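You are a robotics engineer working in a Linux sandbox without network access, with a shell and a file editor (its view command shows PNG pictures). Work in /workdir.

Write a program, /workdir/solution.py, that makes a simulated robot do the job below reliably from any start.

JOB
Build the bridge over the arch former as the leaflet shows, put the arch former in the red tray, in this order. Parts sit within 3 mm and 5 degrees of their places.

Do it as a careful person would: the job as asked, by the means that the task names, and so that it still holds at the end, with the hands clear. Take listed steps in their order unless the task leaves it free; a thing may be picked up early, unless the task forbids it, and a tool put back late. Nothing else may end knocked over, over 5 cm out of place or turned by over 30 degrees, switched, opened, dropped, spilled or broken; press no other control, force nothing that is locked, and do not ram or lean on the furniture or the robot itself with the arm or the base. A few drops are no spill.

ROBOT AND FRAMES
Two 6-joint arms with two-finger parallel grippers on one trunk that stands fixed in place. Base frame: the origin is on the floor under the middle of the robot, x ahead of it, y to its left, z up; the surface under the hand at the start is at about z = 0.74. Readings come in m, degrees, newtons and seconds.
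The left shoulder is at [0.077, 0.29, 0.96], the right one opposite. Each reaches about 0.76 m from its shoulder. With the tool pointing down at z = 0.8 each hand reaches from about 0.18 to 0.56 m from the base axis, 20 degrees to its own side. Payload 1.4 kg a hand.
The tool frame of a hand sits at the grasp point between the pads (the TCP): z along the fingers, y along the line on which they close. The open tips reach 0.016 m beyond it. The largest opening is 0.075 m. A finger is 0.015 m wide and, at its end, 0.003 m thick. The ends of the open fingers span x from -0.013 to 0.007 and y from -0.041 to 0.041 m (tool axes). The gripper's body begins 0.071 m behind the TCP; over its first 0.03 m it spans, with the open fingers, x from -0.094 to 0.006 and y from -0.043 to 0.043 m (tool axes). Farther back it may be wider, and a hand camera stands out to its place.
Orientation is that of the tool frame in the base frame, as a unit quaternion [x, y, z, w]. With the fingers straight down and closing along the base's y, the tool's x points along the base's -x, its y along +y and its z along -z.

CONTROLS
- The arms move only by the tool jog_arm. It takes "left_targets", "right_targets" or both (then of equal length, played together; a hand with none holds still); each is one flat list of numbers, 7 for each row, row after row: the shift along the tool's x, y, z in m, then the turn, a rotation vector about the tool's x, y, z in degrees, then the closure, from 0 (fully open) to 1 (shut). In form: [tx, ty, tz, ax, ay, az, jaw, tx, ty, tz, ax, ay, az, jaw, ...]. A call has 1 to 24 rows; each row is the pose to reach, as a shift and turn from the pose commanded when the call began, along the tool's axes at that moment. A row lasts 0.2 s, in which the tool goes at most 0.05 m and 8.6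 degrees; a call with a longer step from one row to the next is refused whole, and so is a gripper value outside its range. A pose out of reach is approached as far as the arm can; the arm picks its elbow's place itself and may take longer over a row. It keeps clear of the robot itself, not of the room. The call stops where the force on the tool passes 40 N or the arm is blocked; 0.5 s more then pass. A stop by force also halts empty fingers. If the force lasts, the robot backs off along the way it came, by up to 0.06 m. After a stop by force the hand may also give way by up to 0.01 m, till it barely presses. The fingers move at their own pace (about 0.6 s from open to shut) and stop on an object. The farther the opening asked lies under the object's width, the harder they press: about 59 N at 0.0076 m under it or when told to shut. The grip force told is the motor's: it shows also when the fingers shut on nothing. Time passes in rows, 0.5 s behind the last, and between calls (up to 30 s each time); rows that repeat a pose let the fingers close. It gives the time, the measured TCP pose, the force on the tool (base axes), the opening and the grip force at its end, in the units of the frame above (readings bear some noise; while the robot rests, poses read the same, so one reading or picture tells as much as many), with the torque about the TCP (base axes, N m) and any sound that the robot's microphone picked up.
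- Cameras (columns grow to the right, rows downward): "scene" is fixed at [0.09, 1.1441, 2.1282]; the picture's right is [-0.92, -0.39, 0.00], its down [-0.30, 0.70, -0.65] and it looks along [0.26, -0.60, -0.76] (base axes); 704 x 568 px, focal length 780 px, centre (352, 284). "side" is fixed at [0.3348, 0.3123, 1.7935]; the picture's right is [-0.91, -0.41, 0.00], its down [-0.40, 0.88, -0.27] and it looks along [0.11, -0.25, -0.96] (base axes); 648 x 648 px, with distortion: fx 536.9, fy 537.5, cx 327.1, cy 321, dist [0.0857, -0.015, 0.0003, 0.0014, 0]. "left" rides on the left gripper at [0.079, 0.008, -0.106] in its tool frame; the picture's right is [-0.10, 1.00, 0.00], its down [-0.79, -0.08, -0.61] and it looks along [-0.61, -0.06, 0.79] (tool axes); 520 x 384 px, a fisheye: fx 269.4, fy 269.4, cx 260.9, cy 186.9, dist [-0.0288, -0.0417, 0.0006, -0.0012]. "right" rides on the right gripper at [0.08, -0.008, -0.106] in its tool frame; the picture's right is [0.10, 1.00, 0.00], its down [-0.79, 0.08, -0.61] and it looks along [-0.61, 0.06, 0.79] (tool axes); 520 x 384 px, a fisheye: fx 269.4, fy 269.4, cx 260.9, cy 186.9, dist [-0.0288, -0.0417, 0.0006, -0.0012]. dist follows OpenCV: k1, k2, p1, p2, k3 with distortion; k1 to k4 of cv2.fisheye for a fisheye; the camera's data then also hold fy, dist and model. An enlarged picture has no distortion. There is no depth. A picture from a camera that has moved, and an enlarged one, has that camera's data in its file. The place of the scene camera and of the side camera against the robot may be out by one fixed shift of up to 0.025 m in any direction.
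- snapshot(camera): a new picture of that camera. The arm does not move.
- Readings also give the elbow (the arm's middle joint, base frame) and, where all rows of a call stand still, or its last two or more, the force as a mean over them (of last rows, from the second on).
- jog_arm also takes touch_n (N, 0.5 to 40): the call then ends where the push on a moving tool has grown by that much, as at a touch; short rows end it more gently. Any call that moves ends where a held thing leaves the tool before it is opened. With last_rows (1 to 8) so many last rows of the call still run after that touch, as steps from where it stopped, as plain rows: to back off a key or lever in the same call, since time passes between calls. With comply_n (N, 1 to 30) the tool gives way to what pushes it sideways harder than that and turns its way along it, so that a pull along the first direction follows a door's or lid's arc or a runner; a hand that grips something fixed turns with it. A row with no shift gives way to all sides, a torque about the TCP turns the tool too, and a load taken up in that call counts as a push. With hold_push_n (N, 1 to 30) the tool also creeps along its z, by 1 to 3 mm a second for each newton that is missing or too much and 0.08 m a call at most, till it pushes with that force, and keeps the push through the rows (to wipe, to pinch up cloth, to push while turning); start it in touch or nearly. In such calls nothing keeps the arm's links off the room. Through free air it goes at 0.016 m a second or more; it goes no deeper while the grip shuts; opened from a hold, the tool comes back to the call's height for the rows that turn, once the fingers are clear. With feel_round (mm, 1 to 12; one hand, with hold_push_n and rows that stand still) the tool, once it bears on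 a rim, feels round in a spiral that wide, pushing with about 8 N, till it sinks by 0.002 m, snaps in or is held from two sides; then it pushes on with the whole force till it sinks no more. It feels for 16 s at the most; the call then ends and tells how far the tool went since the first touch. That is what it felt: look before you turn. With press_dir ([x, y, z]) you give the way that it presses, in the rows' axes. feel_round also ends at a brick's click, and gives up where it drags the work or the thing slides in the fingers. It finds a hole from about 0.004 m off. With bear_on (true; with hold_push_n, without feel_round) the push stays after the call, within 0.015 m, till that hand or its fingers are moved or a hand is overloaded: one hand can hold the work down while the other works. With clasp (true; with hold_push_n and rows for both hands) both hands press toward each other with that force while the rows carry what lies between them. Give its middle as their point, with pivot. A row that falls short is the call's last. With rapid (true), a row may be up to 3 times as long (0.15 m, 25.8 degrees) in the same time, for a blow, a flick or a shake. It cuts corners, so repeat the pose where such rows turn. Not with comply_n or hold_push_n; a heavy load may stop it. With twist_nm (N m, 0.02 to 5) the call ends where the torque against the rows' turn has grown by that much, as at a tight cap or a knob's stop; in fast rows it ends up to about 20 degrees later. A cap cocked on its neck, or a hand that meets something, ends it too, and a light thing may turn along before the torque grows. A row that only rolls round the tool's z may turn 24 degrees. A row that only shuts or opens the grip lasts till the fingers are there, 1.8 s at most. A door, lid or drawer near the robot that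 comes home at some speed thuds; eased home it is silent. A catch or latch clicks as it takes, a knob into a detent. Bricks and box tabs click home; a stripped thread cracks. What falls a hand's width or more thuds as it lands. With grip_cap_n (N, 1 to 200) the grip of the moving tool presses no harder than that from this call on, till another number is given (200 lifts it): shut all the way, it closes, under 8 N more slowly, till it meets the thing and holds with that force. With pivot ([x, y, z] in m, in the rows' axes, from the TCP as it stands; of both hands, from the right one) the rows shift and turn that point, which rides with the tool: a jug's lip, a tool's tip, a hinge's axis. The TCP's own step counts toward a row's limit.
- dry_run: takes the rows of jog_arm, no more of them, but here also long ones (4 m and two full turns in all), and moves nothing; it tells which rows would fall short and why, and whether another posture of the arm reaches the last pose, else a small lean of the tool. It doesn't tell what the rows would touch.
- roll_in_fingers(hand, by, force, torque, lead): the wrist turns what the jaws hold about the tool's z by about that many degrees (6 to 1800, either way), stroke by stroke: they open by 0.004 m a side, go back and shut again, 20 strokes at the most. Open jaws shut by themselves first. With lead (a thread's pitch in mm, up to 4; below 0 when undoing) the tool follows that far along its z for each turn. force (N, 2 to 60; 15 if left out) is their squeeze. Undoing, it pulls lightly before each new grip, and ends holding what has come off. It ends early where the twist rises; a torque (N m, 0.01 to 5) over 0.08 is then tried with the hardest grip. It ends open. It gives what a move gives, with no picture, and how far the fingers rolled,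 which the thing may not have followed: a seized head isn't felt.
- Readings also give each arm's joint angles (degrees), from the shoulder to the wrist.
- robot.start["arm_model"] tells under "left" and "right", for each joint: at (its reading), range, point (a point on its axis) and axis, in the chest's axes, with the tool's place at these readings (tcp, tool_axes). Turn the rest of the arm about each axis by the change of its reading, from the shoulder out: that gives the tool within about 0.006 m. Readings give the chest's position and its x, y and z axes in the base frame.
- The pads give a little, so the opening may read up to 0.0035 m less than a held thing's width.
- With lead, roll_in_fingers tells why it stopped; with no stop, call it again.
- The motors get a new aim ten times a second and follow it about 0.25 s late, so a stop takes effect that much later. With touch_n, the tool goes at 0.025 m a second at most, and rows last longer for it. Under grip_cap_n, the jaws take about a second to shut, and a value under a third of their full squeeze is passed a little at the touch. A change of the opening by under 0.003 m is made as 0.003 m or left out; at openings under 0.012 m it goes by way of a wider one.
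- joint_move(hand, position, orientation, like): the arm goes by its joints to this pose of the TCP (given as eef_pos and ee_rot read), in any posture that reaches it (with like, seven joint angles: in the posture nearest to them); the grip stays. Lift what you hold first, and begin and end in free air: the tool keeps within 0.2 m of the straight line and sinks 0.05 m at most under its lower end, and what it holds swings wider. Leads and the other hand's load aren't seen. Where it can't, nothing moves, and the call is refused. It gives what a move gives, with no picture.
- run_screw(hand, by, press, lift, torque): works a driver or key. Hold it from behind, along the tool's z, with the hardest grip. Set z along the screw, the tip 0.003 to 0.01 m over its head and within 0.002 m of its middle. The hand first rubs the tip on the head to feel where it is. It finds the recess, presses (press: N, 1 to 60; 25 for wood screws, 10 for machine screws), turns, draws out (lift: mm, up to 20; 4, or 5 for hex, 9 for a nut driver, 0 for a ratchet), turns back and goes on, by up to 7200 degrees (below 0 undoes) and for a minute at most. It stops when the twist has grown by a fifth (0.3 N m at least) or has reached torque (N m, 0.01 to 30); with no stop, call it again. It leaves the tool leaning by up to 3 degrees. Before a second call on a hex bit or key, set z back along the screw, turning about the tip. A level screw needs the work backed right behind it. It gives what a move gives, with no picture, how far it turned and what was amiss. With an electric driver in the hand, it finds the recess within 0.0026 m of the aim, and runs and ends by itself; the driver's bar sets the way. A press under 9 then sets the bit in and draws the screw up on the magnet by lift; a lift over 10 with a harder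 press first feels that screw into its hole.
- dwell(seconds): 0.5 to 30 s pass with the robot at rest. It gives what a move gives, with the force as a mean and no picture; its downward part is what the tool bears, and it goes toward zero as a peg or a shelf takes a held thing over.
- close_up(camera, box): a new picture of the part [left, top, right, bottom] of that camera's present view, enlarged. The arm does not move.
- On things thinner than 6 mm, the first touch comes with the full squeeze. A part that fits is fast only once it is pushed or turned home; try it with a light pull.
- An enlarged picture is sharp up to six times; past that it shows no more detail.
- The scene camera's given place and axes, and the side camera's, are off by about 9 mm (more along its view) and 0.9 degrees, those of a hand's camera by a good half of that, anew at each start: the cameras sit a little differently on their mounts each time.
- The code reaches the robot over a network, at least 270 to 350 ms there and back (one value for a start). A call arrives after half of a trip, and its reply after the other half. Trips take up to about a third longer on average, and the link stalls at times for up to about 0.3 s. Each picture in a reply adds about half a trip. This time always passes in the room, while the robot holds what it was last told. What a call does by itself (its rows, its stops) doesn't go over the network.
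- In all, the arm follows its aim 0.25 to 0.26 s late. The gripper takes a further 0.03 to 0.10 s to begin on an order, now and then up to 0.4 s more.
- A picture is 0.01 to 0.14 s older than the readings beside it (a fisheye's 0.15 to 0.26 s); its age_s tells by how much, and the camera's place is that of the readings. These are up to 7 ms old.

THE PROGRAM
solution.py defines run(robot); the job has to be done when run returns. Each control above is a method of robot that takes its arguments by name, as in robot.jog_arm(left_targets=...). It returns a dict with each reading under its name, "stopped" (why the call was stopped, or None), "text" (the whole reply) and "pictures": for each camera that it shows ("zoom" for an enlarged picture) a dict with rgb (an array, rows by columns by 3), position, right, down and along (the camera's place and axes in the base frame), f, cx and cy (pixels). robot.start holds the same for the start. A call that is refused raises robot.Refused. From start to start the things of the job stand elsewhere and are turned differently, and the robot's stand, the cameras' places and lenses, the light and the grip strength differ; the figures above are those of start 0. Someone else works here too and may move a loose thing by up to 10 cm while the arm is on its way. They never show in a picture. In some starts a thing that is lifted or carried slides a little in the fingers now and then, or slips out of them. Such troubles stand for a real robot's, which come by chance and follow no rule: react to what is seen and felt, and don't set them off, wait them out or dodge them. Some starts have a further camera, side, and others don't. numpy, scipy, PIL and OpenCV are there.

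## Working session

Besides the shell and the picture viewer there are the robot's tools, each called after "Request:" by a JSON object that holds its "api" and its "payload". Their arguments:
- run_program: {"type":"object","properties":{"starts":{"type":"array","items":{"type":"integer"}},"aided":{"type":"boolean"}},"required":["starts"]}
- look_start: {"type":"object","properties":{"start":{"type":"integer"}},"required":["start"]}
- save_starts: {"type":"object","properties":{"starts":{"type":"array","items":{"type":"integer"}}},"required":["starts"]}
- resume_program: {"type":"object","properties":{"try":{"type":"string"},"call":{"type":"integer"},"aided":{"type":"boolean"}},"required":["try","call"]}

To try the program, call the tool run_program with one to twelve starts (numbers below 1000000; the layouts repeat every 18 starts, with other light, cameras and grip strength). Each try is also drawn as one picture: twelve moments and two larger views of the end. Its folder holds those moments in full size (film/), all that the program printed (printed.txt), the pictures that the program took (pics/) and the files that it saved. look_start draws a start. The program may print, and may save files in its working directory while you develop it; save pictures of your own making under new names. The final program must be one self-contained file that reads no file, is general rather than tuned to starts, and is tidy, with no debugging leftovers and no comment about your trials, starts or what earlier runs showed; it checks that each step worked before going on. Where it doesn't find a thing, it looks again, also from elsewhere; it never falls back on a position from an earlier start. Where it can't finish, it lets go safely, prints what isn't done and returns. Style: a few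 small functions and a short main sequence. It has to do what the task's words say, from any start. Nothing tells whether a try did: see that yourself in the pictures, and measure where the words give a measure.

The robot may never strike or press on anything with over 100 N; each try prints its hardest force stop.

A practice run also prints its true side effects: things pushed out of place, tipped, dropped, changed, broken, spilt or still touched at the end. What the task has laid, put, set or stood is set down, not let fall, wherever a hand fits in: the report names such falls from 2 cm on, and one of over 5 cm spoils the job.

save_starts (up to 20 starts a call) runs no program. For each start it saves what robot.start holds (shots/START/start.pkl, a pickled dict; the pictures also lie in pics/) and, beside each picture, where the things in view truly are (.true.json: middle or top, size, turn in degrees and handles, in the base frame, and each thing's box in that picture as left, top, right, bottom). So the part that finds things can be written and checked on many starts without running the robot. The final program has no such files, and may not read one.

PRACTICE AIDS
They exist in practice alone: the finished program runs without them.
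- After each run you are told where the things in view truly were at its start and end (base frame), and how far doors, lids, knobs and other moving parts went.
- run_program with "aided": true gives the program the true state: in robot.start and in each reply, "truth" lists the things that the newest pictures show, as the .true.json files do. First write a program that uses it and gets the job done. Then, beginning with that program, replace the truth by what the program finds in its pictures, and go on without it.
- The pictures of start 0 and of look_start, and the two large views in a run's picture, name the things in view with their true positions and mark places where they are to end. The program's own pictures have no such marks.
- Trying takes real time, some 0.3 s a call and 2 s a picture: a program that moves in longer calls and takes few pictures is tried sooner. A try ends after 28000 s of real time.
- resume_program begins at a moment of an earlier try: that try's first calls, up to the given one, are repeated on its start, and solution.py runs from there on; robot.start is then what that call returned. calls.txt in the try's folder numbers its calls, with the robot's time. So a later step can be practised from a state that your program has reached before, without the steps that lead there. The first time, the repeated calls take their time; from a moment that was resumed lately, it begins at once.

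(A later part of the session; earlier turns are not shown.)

View /tmp/s.png

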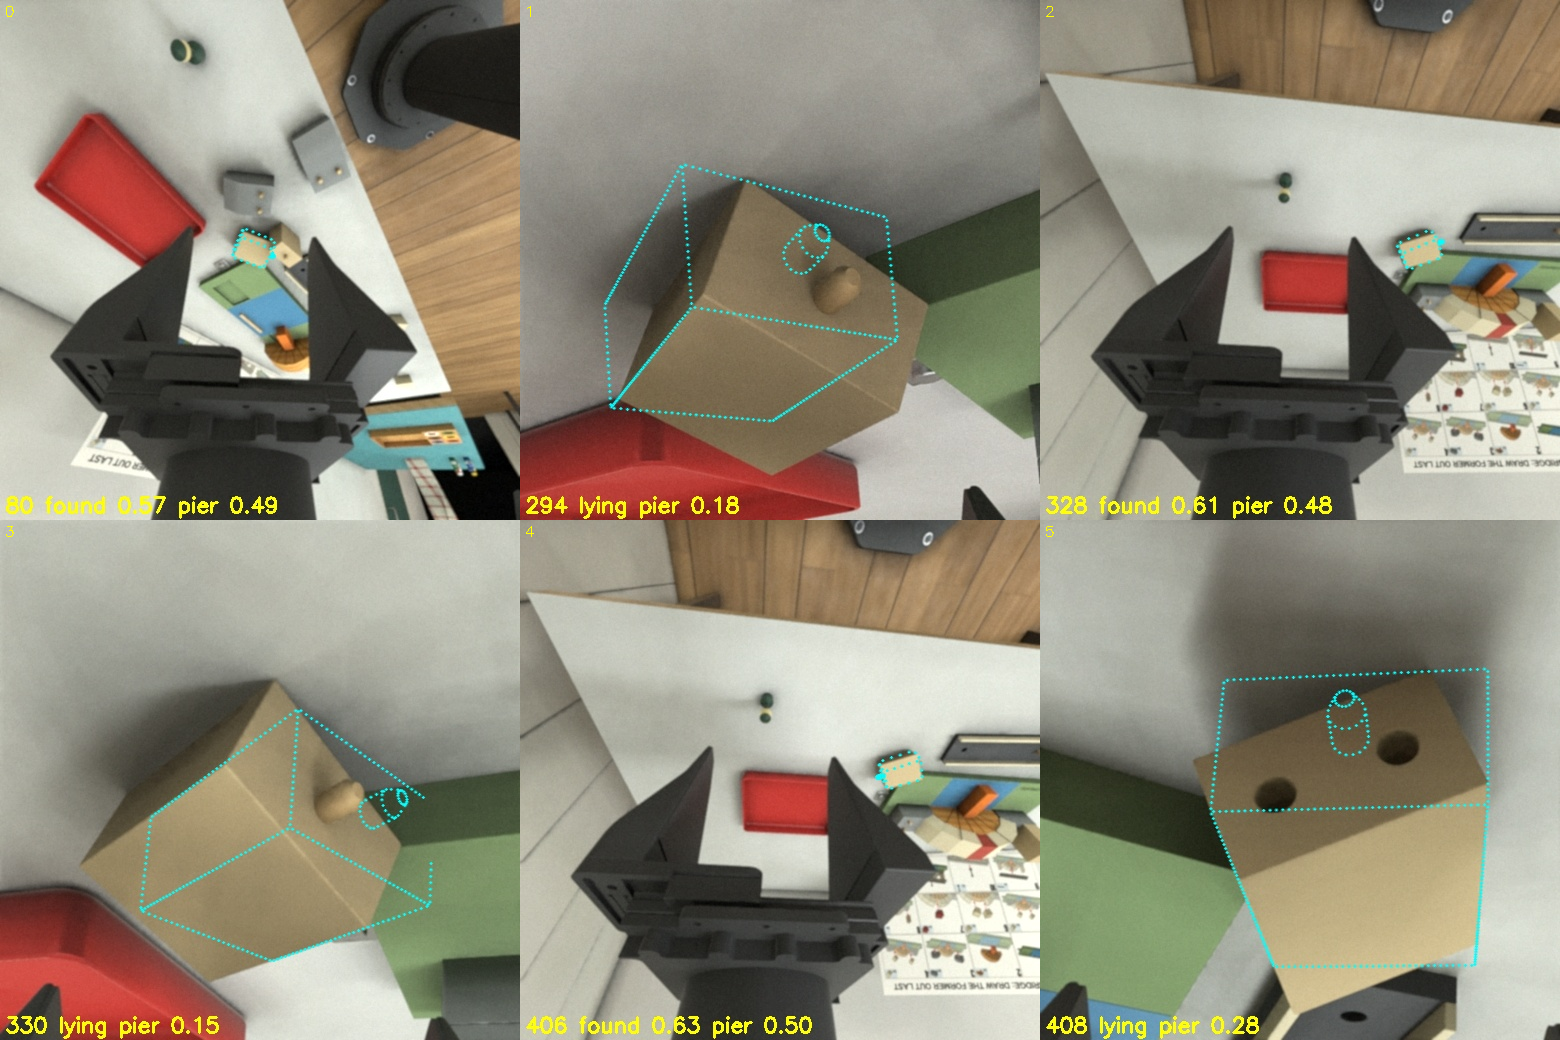

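```bash
cd /workdir && ls && wc -l src/* && cat src/head.txt && cat src/h_hands.py
```

```text
__pycache__
build.py
cells
clean204.py
clean204b.py
clean204c.py
clean204d.py
col1.py
deckcal.py
deckw.py
det.py
dev0.py
dr.sh
e1.py
e2.py
e3.py
ed.py
exp.py
f.sh
fing1.py
fing2.py
fits.py
k3.py
kcal.pkl
kcal.py
kcal2.py
kin0.py
lagfit.py
lampcal.py
lay.py
lg.sh
lib.py
main_inject.py
main_run.py
margins.py
meas1.py
meas2.py
meas3.py
meas4.py
mock.py
mont.py
moved.py
old
pics
pics.py
pullcal.py
pushtest.py
q1.py
q2.py
q3.py
restcal.py
resume.json
runs
seeded_run.py
sheet.py
shots
slips.py
solution.py
src
standing.py
start0
stats.py
stats2.py
stats3.py
survey_collect.py
t1.py
t2.py
t3.py
t4.py
t5.py
t_hold.py
t_pull.py
t_pull2.py
tr.py
v0.py
v1.py
views
vis0.py
x_pull.py
  141 src/a_geom.py
   92 src/b_shapes.py
  115 src/c_vision.py
  258 src/d_arm.py
  183 src/f_plan.py
   76 src/g_cell.py
  155 src/h_hands.py
    5 src/head.txt
  204 src/i_find.py
   71 src/j_job.py
  197 src/k_check.py
  222 src/l_build.py
   63 src/m_main.py
 1782 total
"""Builds the toy arch bridge over its former in the leaflet's order, then draws the former out and lays it in the red tray.

Everything is measured with the hand cameras, by fitting the parts' known shapes to the edges in the pictures; the same
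fits teach each arm how far it truly is from its readings. The job itself is listed in STEPS, at the end.
"""


# ---------------------------------------------------------------- going about, taking up and letting go

RAISE = np.array([0, -1, 0, 1, 0, 0])
LYING = (5, 5, 1.5, 0.7, 0.7, 5)                  # how far a part on the table may be from where it was last seen
SLIDES = np.array([shift(x, 0, z) for x, z in itertools.product(range(-20, 21, 10), repeat=2) if 0 < np.hypot(x, z) < 25])


def go(cell, arm, T):
    """Takes the hand to T by the joints, as high as it needs to keep clear of all things; a load stays low, lest it fall far."""
    floor = TABLE.at(shift(z=6 if arm.part else 60))
    obstacles = Body.joined([floor, LEAFLET.at(cell.plate.T), *cell.bodies(without=arm.part)] if cell.plate else [floor])
    load = [arm.part.shape.body.at(arm.held)] if arm.part else []
    start, end = joint_angles(arm.side, arm.aim)[0], arm.joints(T)

    @functools.cache
    def leg(a, b):
        far = apart(*frames(arm.side, np.array([a, b]))[-1])
        length = far[0] + 2 * far[1]
        q = np.linspace(a, b, int(length / 25) + 3)
        gaps = [arm.body(tool, arm.width, load).gap(obstacles) for tool in arm.true_pose(frames(arm.side, q)[-1], arm.errors)]
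        cramped = np.clip(-arm.trunk_room(frames(arm.side, q)[-1]), 0, None)
        return length * (1 + np.mean(np.clip(25 - np.array(gaps), 0, None) ** 2 + cramped ** 2) / 10)

    def raised(q, degrees):
        return tuple(np.clip(q + RAISE * degrees, *LIMITS.T))

    ways = [[tuple(start), raised(start, a), raised(end, b), tuple(end)] for a, b in itertools.product((0, 3, 7, 13, 24), repeat=2)]
    arm.follow(min(ways, key=lambda way: sum(map(leg, way, way[1:])))[1:])


def park(cell, arm):
    parking = shift(300, 510 * arm.side, 1000) @ turn(Z, 40 * arm.side) @ turn(Y, -15) @ DOWN
    if apart(arm.tool, parking)[0] > 60:
        go(cell, arm, parking)


def travel(cell, arm, T):
    """Goes to T once the other arm is out of the way."""
    park(cell, next(other for other in cell.arms if other is not arm))
    go(cell, arm, T)


def backed(T, distance):
    return pose(upward(T) * distance * MM) @ T


def lookalikes(part):
    """For each way that a part can lie, the poses that are most like its present one."""
    ground = pose([*part.middle[:2], part.body.corners[:, 2].min()])
    for down in RESTS[part.kind]:
        poses = ground @ turn(Z, np.arange(0, 360, 5)) @ resting(part.kind, down)
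        distances = np.linalg.norm(apply(poses, part.shape.body.corners)[:, :, None] - part.body.corners, axis=3)
        yield from poses[distances.min(2).mean(1).argmin() - np.array([0, 36])]


def find_again(cell, arm, part):
    """Updates a lying part's pose from a close look, which also shows whether it lies on another face than was thought."""
    view, blockers = arm.look(part.body.corners, 25), arm.blockers() + cell.bodies(without=part)
    fit = Fit(part.shape, part.T, view, (1.5, 1) if on_bridge(part) else LYING, blockers)
    if fit.score < 0.7 and part in cell.loose() and not on_bridge(part):
        other = max((Fit(part.shape, T, view, LYING, blockers) for T in lookalikes(part)), key=lambda other: other.score)
        fit = other if other.score > max(fit.score + 0.1, 0.58) and other.count > 0.75 * fit.count else fit
    note("lying", part, fit)
    if fit.score < (0.33 if part.kind == "tray" else 0.45):
        raise Trouble(f"the {part.kind} is not where it was seen")
    part.T = fit.T


def check_grip(move):
    if not -5 < move.arm.width - move.width < 3:
        raise Trouble(f"the fingers are {move.arm.width:.0f} mm apart, which does not suit the {move.part.kind}")


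def check_hold(cell, move, view, carried=False):
    """Measures how the held part sits in the fingers; one that was carried may have slid far between them.

    The deck is seen from its end, where a roll or a long slide hardly shows; the pads keep it square.
    """
    arm, part = move.arm, move.part
    guess, spread = arm.tool @ arm.held, (1.5, 1.5, 1.5, 1.5, 0.05 if part.kind == "deck" else 1.5, 1.5)
    slid = arm.tool @ SLIDES @ arm.held if carried and part.kind != "deck" else ()
    fit = best_fit(part.shape, guess, view, spread, arm.blockers() + cell.bodies(without=part), axes=guess[:3, :3], others=slid)
    note("held", part, fit)
    if fit.score < 0.4:
        raise Trouble(f"the {part.kind} does not show in the fingers")
    part.T, arm.held = fit.T, inv(arm.tool) @ fit.T


def reach_round(cell, move):
    """Brings the open fingers round the part. Gives False where the part turns out to lie otherwise than planned."""
    arm, part, planned = move.arm, move.part, move.tool
    arm.opening = move.opening
    travel(cell, arm, backed(move.tool, 50))
    for distance in (16, 0):
        find_again(cell, arm, part)
        if (np.array(apart(planned, move.tool)) > 8).any():
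            return False
        arm.move(backed(move.tool, distance), pace=8 if distance else 4)
        if apart(arm.tool, backed(move.tool, distance))[0] > 5:
            raise Trouble(f"the fingers met something on their way to the {part.kind}")
    return True


def take_hold(move, force=200):
    arm, part = move.arm, move.part
    arm.grip(0, touching=True, grip_cap_n=force)
    if not -5 < arm.width - move.width < 3:
        let_go(arm, move.opening)
        raise Trouble(f"the fingers did not close flat on the {part.kind}")
    arm.part, arm.held = part, inv(arm.tool) @ move.tool @ inv(move.grasp)


def let_go(arm, opening):
    """Opens the fingers and lifts them clear."""
    arm.part = None
    arm.grip(opening, rows=4, touching=True)
    arm.move(backed(arm.tool, 45), pace=6)


def set_down(arm, goal, opening):
    arm.move(shift(z=-1.5) @ goal @ inv(arm.held), pace=5, touching=True)
    arm.part.T = goal
    let_go(arm, opening)


def lay_down(cell, move):
    """Lays the held part at the move's goal, on the table or in the tray."""
    arm = move.arm
    travel(cell, arm, shift(z=35) @ move.goal @ inv(arm.held))
    check_grip(move)
    check_hold(cell, move, arm.look(move.part.body.corners, 30), carried=True)
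    if move.last:
        tray = cell.of_kind("tray")[0]
        before = tray.T
        find_again(cell, arm, tray)
        move.goal = tray.T @ inv(before) @ move.goal
    tool = move.goal @ inv(arm.held)
    if not cell.easiest([arm], tool[None], 0, [arm.width, move.opening], move.part, least=-2):
        raise Trouble(f"the {move.part.kind} sits too far askew in the fingers")
    set_down(arm, move.goal, move.opening)


def put_aside(cell, arm):
    """Lays whatever the fingers hold on a free spot of the table, the way it hangs."""
    part, opening = arm.part, min(OPEN, arm.width + SPARE)
    stages = cell.stages(part, [-part.T[2, :3]])
    hand = apply(stages @ inv(arm.held), Planner.HAND_CORNERS)[..., 2].min(-1)
    stages = shift(z=np.clip((TABLE_Z - hand) / MM + 3, 0, None)) @ stages
    choice = cell.easiest([arm], stages @ inv(arm.held), apart(stages, part.T)[0] / 100, opening, part)
    if not choice:
        raise Trouble(f"there is no room to lay the {part.kind} down")
    travel(cell, arm, shift(z=35) @ stages[choice[1]] @ inv(arm.held))
    set_down(arm, stages[choice[1]], opening)
```

```bash
cd /workdir && cat src/f_plan.py && cat src/i_find.py
```

```text
# ---------------------------------------------------------------- ways to hold, lay down and fit the parts

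class Part:
    def __init__(self, kind, T):
        self.kind, self.shape, self.T = kind, SHAPES[kind], T
        self.site, self.touch_ups = None, 0          # its place on the plate once it is built in; how often it was set right

    @property
    def body(self):
        return self.shape.body.at(self.T)

    @property
    def middle(self):
        return apply(self.T, self.shape.middle)


# Pairs of faces to grip: the closing axis, the width, the points for the fingertips, and a cost.
GRIPS = {
    "former": [(Y, 22, [(-42, 0, 11), (-60, 0, 11), (-72, 0, 11)], 1), (X, 40, [(0, 0, 40), (0, 28, 30), (0, -28, 30)], 0)],
    "abutment": [(X, 44, [(0, 3, 19), (0, 12, 24)], 0), (Y, 65.4, [(0, 0, 15)], 5), (Z, 39.2, [(0, 0, 19.6)], 3)],
    "stone": [(X, 44, [(0, 0, 11), (0, 0, 15)], 0), (Z, 26, [(0, 0, 13), (8, 0, 13)], 2), (Y, 31, [(0, 0, 18), (0, 0, 22)], 4)],
    "pier": [(X, 44, [(0, 0, 32), (0, 0, 42)], 0.5), (Y, 25.8, [(0, 0, 30), (0, 0, 42)], 0)],
    "deck": [(X, 50, [(0, y, z) for y in (-90, -60, -30, 30, 60, 90) for z in (4, 7)], 0)],
    "lamp": [(X, 14, [(0, 0, 45)], 0), (X, 18, [(0, 0, 5)], 3)],
}
# The ways a part can lie, as the direction in its own frame that points down.
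RESTS = {
    "former": [-Z, X],
    "abutment": [-Z, X, -X, Y, -Y, (0, -0.45, 0.89), (0, -0.29, 0.96)],
    "stone": [-Z, Z, (0, 0.986, -0.168), X],
    "pier": [-Z, X, Y],
    "deck": [-Z],
    "lamp": [-Z, (1, 0, 0.035)],
    "tray": [-Z],
    "plate": [-Z],
}
GRIPS["keystone"], RESTS["keystone"] = GRIPS["stone"], RESTS["stone"]
SPARE = 16.0                     # how much wider than a part the fingers open round it


def symmetries(kind):
    return turn(Z, np.arange(0, 360, {"former": 360, "abutment": 360, "lamp": 22.5}.get(kind, 180)))


def resting(kind, down):
    """The pose of a part that lies with this direction down, its middle over the origin."""
    T = pose(rotation=Rotation.align_vectors([-Z], [down])[0].as_matrix())
    x, y, _ = apply(T, SHAPES[kind].middle)
    return pose((-x, -y, -apply(T, SHAPES[kind].body.corners)[:, 2].min())) @ T


@functools.cache
def grasps(kind):
    """Tool poses in a part's frame, with their widths and costs."""
    found = []
    for axis, width, points, cost in GRIPS[kind]:
        onto = turn(Z, 90) if axis is X else turn(X, 90) if axis is Z else np.eye(4)
        for point, lean, flip in itertools.product(points, range(0, 360, 6), (0, 180)):
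            G = shift(*point) @ onto @ turn(Y, lean) @ turn(Z, flip) @ DOWN @ shift(2, 0, -16)
            hand = Body.joined(fingers(width + 6) + [PALM, CAMERA]).at(G)
            if hand.gap(SHAPES[kind].body) > 0.9:
                off_middle = np.linalg.norm(np.cross(axis, shift(*point)[:3, 3] - SHAPES[kind].middle)) / MM
                found.append((G, width, cost + off_middle / 30))
    return tuple(map(np.array, zip(*found)))


def upward(T):
    """The direction in which the open fingers of a hand at T slide off a part."""
    return unit(Z - T[2, 1] * T[:3, 1])


def tipped(T, degrees):
    """A part of the bridge, tipped towards the robot about its near edge."""
    return pivoted(T, T[:3, 3] - 22 * MM * X, Y, -degrees)


def on_bridge(part):
    return part.body.corners[:, 2].min() > PLATE_Z + 15 * MM


def twisted(part, degrees):
    """The pose that a part takes when fingers that close askew square it up: on the bridge it tips, elsewhere it turns."""
    if on_bridge(part):
        return tipped(part.T, abs(degrees))
    return pivoted(part.T, part.middle, Z, degrees)


class Move:
    """A part taken up with one grasp (its index among `grasps`) and put down at `goal`."""

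    def __init__(self, arm, part, twist, symmetry, index):
        self.arm, self.part, self.twist, self.symmetry = arm, part, twist, symmetry
        self.grasp, self.width = grasps(part.kind)[0][index], grasps(part.kind)[1][index]
        self.opening = OPEN if twist else min(OPEN, self.width + SPARE)
        self.goal, self.last, self.in_the_way, self.hands = None, False, [], []

    @property
    def tool(self):
        return twisted(self.part, self.twist) @ self.symmetry @ self.grasp


class Planner:
    """Finds the cheapest way from some parts to some goals, over regrasps on the table where no single grasp does it."""

    HAND_CORNERS = np.vstack([b.corners for b in fingers(50) + [PALM, CAMERA]])
    REGRASP, CLEARING = 10.0, 25.0

    def __init__(self, arms, fixed, loose):
        self.arms, self.loose = arms, loose
        bodies = [fixed] + [part.body for part in loose]
        self.obstacles = Body.joined(bodies)
        self.first_solid = np.cumsum([0] + [len(b.corner_counts) for b in bodies[:-1]])

    def reach_costs(self, kind, poses):
        """For each pose of the part, the cost of each arm's grasps as far as reach and the table's top decide it."""
        G, _, base = grasps(kind)
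        up = np.einsum("ni,gij->ngj", poses[:, 2], G)
        lowest = functools.reduce(np.minimum, (up[..., :3] @ corner for corner in self.HAND_CORNERS)) + up[..., 3]
        n, g = np.nonzero((lowest > TABLE_Z + MM) & (up[..., 2] < 0.1) & (abs(up[..., 1]) < 0.4))
        T = poses[n] @ G[g]
        costs = np.full((len(poses), len(self.arms), len(G)), np.inf)
        for a, arm in enumerate(self.arms):
            costs[n, a, g] = base[g] + arm.effort(T)
        return costs.reshape(len(poses), -1)

    def crowding(self, hand, part):
        """The cost of the hand being where it is, and the loose parts that would have to go first."""
        gaps = np.minimum.reduceat(hand.gaps(self.obstacles), self.first_solid)
        others = [(gap, other) for gap, other in zip(gaps[1:], self.loose) if other is not part]
        in_the_way = [other for gap, other in others if gap < 3]
        tightest = min([gaps[0] + 3] + [gap for gap, _ in others if gap >= 3])
        return np.inf if gaps[0] < 1 else 0.6 * max(0, 9 - tightest) + self.CLEARING * len(in_the_way), in_the_way

    def first_move(self, parts, goals, goal_costs, stages, twists=(0,)):
        kind = parts[0].kind
        G, widths, _ = grasps(kind)
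        starts = list(itertools.product(parts, twists, symmetries(kind)))
        poses = np.concatenate([[twisted(part, twist) @ S for part, twist, S in starts], goals, stages])
        costs = self.reach_costs(kind, poses)
        at_start, at_goal, at_stage = np.split(costs, np.cumsum([len(starts), len(goals)]))
        at_start += np.array([[abs(twist)] for _, twist, _ in starts])
        at_goal += goal_costs[:, None]
        checked = {}
        while way := self.cheapest(at_start, at_goal, at_stage):
            (start, k), (goal, _) = way[:2]
            move = Move(self.arms[k // len(G)], *starts[start], k % len(G))
            if all(key in checked for key in way):
                move.goal, move.last = poses[goal], len(way) == 2
                move.hands = [checked[key][0] for key in way]
                move.in_the_way = [other for key in way for other in checked[key][1]]
                return move
            for node, k in set(way) - set(checked):
                arm, g = self.arms[k // len(G)], k % len(G)
                opening = move.opening if node == start else min(OPEN, widths[g] + SPARE)
                hand = arm.body(poses[node] @ G[g], [widths[g], opening])
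                extra, in_the_way = self.crowding(hand, move.part)
                if node == start and move.twist and arm.body(move.tool, OPEN).gap(move.part.body) < 2:
                    extra = np.inf
                costs[node, k] += extra
                checked[node, k] = hand, in_the_way

    def cheapest(self, at_start, at_goal, at_stage):
        """The (pose, grasp) pairs at which the part is taken up and put down on the cheapest way."""
        holding, lying = [at_goal.min(0)], []
        for _ in range(3 if len(at_stage) else 0):
            if (at_start + holding[-1]).min() < self.REGRASP * len(holding):
                break
            lying.append(self.REGRASP + (at_stage + holding[-1]).min(1))
            holding.append((at_stage + lying[-1][:, None]).min(0))
        totals = np.array([at_start + h for h in holding])
        if not np.isfinite(totals.min()):
            return None
        regrasps, start, k = np.unravel_index(totals.argmin(), totals.shape)
        way = [(start, k)]
        for level in reversed(range(regrasps)):
            stage = (at_stage[:, k] + lying[level]).argmin()
            node = len(at_start) + len(at_goal) + stage
            way.append((node, k))
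            k = (at_stage[stage] + holding[level]).argmin()
            way.append((node, k))
        return way + [(len(at_start) + at_goal[:, k].argmin(), k)]


# ---------------------------------------------------------------- finding things

KIT = {"tray": 1, "deck": 1, "former": 1, "abutment": 2, "pier": 2, "keystone": 1, "stone": 6, "lamp": 1}     # large things first
TRUST = 0.52


def colour_maps(view):
    """Where each of the kit's colours shows, judged against the grey of the table."""
    image = np.log(cv2.GaussianBlur(view.image, (0, 0), 1) + 2)
    pale = image[(np.ptp(image, axis=2) < 0.25) & (image[..., 1] >= np.percentile(image[..., 1], 60))]
    red, green, blue = np.moveaxis(image - (np.median(pale, 0) if len(pale) else 0), -1, 0)
    warm, cool, dark = red - green, blue - green, ndimage.grey_closing(green, 101) - green
    return {"tan": (warm - cool > 0.09) & (warm > -0.02) & (warm < 0.22), "orange": (warm > 0.2) & (cool < -0.4),
            "red": (warm > 0.45) & (cool > -0.4), "grey": (warm - cool < 0.07) & (abs(warm) < 0.12) & (dark > 0.2),
            "slate": (abs(warm) < 0.2) & (abs(cool) < 0.25) & (dark > 0.7), "bottle": (warm < -0.05) & (green < -0.35),
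            "green": warm < -0.08}


def silhouette(view, solids, margin=0):
    mask = np.zeros(view.image.shape[:2], np.uint8)
    for solid in solids:
        pixels, depth = view.project(solid)
        if depth.min() > 0.01:
            cv2.fillConvexPoly(mask, cv2.convexHull(pixels.round().astype(np.int32)), 1)
    return cv2.dilate(mask, np.ones((2 * margin + 1,) * 2, np.uint8)) > 0


class Search:
    """The search for one kind of thing in a wide picture, among the known bodies."""

    UNSEEN = 0.3                 # what a point counts that is covered or outside the picture

    def __init__(self, view, kind, known):
        self.view, self.shape, self.known = view, SHAPES[kind], known
        self.colour = self.shape.solids[0][0]
        self.inside = np.vstack([corners.mean(0) + share * (corners[::len(corners) // 8] - corners.mean(0))
                                 for own, corners in self.shape.solids[:2] if own == self.colour for share in (0.8, 0.45)])
        self.covered = silhouette(view, [solid for body in known for solid in body.solids()
                                         if solid[:, 2].max() > PLATE_Z + 2 * MM or kind == "lamp"], 3)
        self.coloured = np.where(self.covered, self.UNSEEN, colour_maps(view)[self.colour])
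        edges = cv2.Canny(cv2.GaussianBlur(view.image, (0, 0), 1.2).astype(np.uint8), 12, 30)
        self.to_edge = cv2.distanceTransform(255 - edges, cv2.DIST_L2, 3)

    def sample(self, picture, points, beyond):
        u, v = np.moveaxis(self.view.project(points)[0].round().astype(int), -1, 0)
        within = (u >= 0) & (v >= 0) & (u < self.view.size[0]) & (v < self.view.size[1])
        return np.where(within, picture[v * within, u * within], beyond)

    def rim(self, rest):
        """Points along the edges that show from above."""
        shape = self.shape
        upper = (np.maximum(shape.left @ rest[2, :3], shape.right @ rest[2, :3]) > 0.7) & ~shape.smooth
        marks = np.r_[0, np.cumsum(np.linalg.norm(shape.end - shape.start, axis=1)[upper] ** 0.5)]
        ends = np.stack([shape.start[upper], shape.end[upper]], 1).reshape(-1, 3)
        return np.column_stack([np.interp(np.linspace(0, marks[-1], 32), np.repeat(marks, 2)[1:-1], end) for end in ends.T])

    def guesses(self, rest, area, yaws):
        """Poses of the thing, lying as `rest` somewhere in the area (mm), that suit the colours and edges, with their merits."""
        radius = np.ptp(self.shape.body.corners, axis=0).max() / 2 / MM
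        step = np.clip(radius / 9, 3, 7)
        places = shift(*np.meshgrid(np.arange(*area[0], step), np.arange(*area[1], step)))[..., :3, 3].reshape(-1, 3)
        middles = places + apply(rest, self.shape.middle)
        scale = MM * self.view.f / self.view.project(middles)[1]
        likely = (self.sample(self.coloured, middles, 0) == 1) & (self.sample(self.to_edge, middles, 0) < radius * scale)
        places, blur, rim = places[likely, None], step * scale[likely, None], self.rim(rest)
        for T in turn(Z, np.arange(*yaws, step / radius / DEG)) @ rest:
            colour = self.sample(self.coloured, places + apply(T, self.inside), self.UNSEEN).mean(1)
            good = colour > 0.55
            merits = colour[good] + np.exp(-(self.sample(self.to_edge, places[good] + apply(T, rim), 99) / blur[good]) ** 2).mean(1)
            yield pose(places[good, 0][merits > 1.1]) @ T, merits[merits > 1.1]

    def fits(self, ways, spread, count):
        """Fits of the best guesses that differ from each other."""
        poses, merits = map(np.concatenate, zip(*(guess for way in ways for guess in self.guesses(*way))))
        corners = apply(poses, self.inside[:8])
        for _ in range(count):
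            if merits.any():
                best = merits.argmax()
                merits[np.linalg.norm(corners - corners[best], axis=2).max(1) < 14 * MM] = 0
                yield Fit(self.shape, poses[best].copy(), self.view, spread, self.known)

    def evidence(self, T):
        """How well the colour fills the silhouette at T and ends with it, times the share of it that shows; and that share."""
        share = np.mean(self.sample(self.covered, apply(T, self.inside), True) == 0)
        own, others = ([apply(T, corners) for colour, corners in self.shape.solids if (colour == self.colour) == same] for same in (1, 0))
        inside = silhouette(self.view, own) & ~silhouette(self.view, others) & ~self.covered
        ring = silhouette(self.view, own + others, 8) & ~silhouette(self.view, own + others, 2) & ~self.covered
        if not (inside.any() and ring.any()):
            return 0.0, 0.0
        shadows = 0.4 if self.colour == "grey" else 0        # they have the colour of the grey parts
        return share * (self.coloured[inside].mean() - max(0, self.coloured[ring].mean() - shadows)), share


def finds(searches, ways, spread, count):
    """Fits from each picture, the most trusted first; trust needs clear edges there and the right colours in all pictures."""
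    def trust(fit):
        evidence, share = np.sum([search.evidence(fit.T) for search in searches], 0)
        return np.sqrt(fit.score * max(0, evidence) / (share + 0.3))
    return sorted(((trust(fit), fit) for search in searches for fit in search.fits(ways, spread, count)), key=lambda find: -find[0])


def look_over(cell, arm, target, lean=0, yaw=0, roll=0, distance=330):
    """Takes the hand camera to where it sees the target (mm) ahead of the fingers."""
    leans, backs = np.meshgrid(lean + np.arange(-15, 41, 5), np.arange(0, 200, 20))
    R = turn(X, -arm.side * roll) @ turn(Y, -leans.ravel()) @ turn(Z, -arm.side * yaw) @ DOWN
    sight = R[:, :3, :3] @ [-np.sin(18 * DEG), 0, np.cos(18 * DEG)]
    T = shift(-backs.ravel()) @ pose((target - sight * distance) * MM) @ R @ pose(-arm.mount[:3, 3])
    lack = np.maximum.reduce([15 - arm.room(T), 10 - arm.trunk_room(T), 880 - T[:, 2, 3] / MM]).clip(0)
    things = Body.joined([TABLE] + cell.bodies())
    T = T[np.argsort(10 * lack + abs(leans.ravel() - lean) + backs.ravel() / 2)]
    travel(cell, arm, next((tool for tool in T if arm.body(tool, OPEN).gap(things) > 25), T[0]))


def wide_view(arm):
    return arm.look(apply(arm.tool @ arm.mount, box((-1, 1), (-1, 1), [1])))


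def find_plate(cell, arm):
    for x, y, yaw in ((530, -40, 10), (530, 200, 0), (530, -280, 0), (400, 0, 30), (650, 0, 30)):
        look_over(cell, arm, (x, y, TABLE_Z / MM), 15, yaw, distance=420)
        way = shift(z=PLATE_Z / MM), ((300, 800), (-500, 500)), (-20, 20)
        for trust, fit in finds([Search(wide_view(arm), "plate", arm.blockers())], [way], (15, 3), 6):
            if trust > 0.3 and fit.score > 0.5:
                note(f"found {trust:.2f}", Part("plate", fit.T), fit)
                return fit
    raise Trouble("the plate does not show")


def calibrate(cell, arm):
    """Learns the camera's place on the hand from the fingers, and the arm's errors from the plate."""
    for opening in (45, OPEN):
        arm.grip(opening)
        view = arm.look(apply(arm.tool, box((-40, 6), (-45, 45), (-25, 16)) * MM))
        view.T = arm.mount
        fit = Fit(finger_outline(arm.width), np.eye(4), view, (np.sqrt(arm.covariance[15, 15]) + 0.3, 0.5))
        trace("finger", round(fit.score, 2))
        if fit.score > 0.5:
            arm.learn_mount(fit)
    fit = find_plate(cell, arm)
    cell.plate = cell.plate or Part("plate", pose([*fit.T[:2, 3], PLATE_Z]))
    arm.learn_landmark(cell.plate.T, fit)
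    target, sightings = cell.plate.middle / MM, 0
    for lean, yaw, roll in ((15, 0, 0), (25, 45, 0), (20, 65, 30), (45, 20, -15), (20, -70, 10), (10, -30, -15)):
        look_over(cell, arm, target, lean, yaw, roll, distance=270)
        fit = best_fit(cell.plate.shape, cell.plate.T, arm.look(cell.plate.body.corners), (4, 1), arm.blockers())
        note("plate", cell.plate, fit)
        if fit.score > 0.38:
            arm.learn_landmark(cell.plate.T, fit)
            sightings += 1
    if sightings < 3:
        raise Trouble(f"the {arm.name} hand's camera does not see the plate well")
    trace("errors", arm.errors, arm.trim(arm.errors))


def ways_to_lie(kind, plate, thorough):
    """Where and how to search for a kind of part: on the table or on the plate; the former also half on both."""
    x, y, _ = plate[:3, 3] / MM
    table, top = ((x - 300, x + 170), (y - 620, y + 620)), ((x - 95, x + 45), (y - 150, y + 150))
    downs = RESTS[kind][:None if thorough else 1]
    tilted = [(0.23 * np.cos(a), 0.23 * np.sin(a), -1) for a in np.arange(0, 360, 45) * DEG] if kind == "former" else []
    return [(shift(z=z / MM) @ resting(kind, down), area, (0, 360 / len(symmetries(kind)) if down is downs[0] else 360))
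            for z, area, options in ((TABLE_Z, table, downs + tilted), (PLATE_Z, top, downs)) for down in options]


def missing(cell):
    return [kind for kind, count in KIT.items() if len(cell.of_kind(kind)) < count]


def identify(cell, views, thorough):
    """Fills the cell's list of parts from wide pictures."""
    cell.parts = [part for part in cell.parts if part.site is not None]
    for kind, count in KIT.items():
        ways, spread = ways_to_lie(kind, cell.plate.T, thorough), (5, 5) if kind == "former" else LYING
        wanted = count - len(cell.of_kind(kind))
        searches = [Search(view, kind, hand + cell.bodies()) for view, hand in views if wanted]
        for trust, fit in finds(searches, ways, spread, 2 * wanted + 3):
            part, eye = Part(kind, fit.T), fit.view.T[:3, 3]
            seen_already = any(other.body.hides((2 * part.middle - eye)[None], eye)[0] for other in cell.of_kind(kind))
            overlaps = any(part.body.gap(other.body) < -5 for other in cell.parts)
            if trust > TRUST and len(cell.of_kind(kind)) < count and not seen_already and not overlaps:
                note(f"found {trust:.2f}", part, fit)
                cell.parts.append(part)


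def survey(cell):
    """Finds the tray and all parts that are not built in; looks again from elsewhere while some are missing."""
    views = []
    for stations in ([(-200, 130, 0, 0), (-20, 130, 15, 0), (-20, 390, 15, 0), (-200, 390, 0, 0)],
                     [(-170, 20, 0, -40), (60, 60, 30, 30), (60, 300, 20, -30), (-60, 520, 5, 30), (-200, 500, 0, -50), (-170, 260, 0, 50)]):
        for arm in cell.arms:
            for x, y, lean, yaw in stations:
                look_over(cell, arm, cell.plate.T[:3, 3] / MM + [x, y * arm.side, -16], lean, yaw)
                views.append((wide_view(arm), arm.blockers()))
            park(cell, arm)
        for thorough in (False, True):
            identify(cell, views, thorough)
            if not missing(cell):
                return
        trace("MISSING", missing(cell))
    search_bridge(cell)
    if missing(cell):
        raise Trouble(f"not found: {', '.join(missing(cell))}")
```

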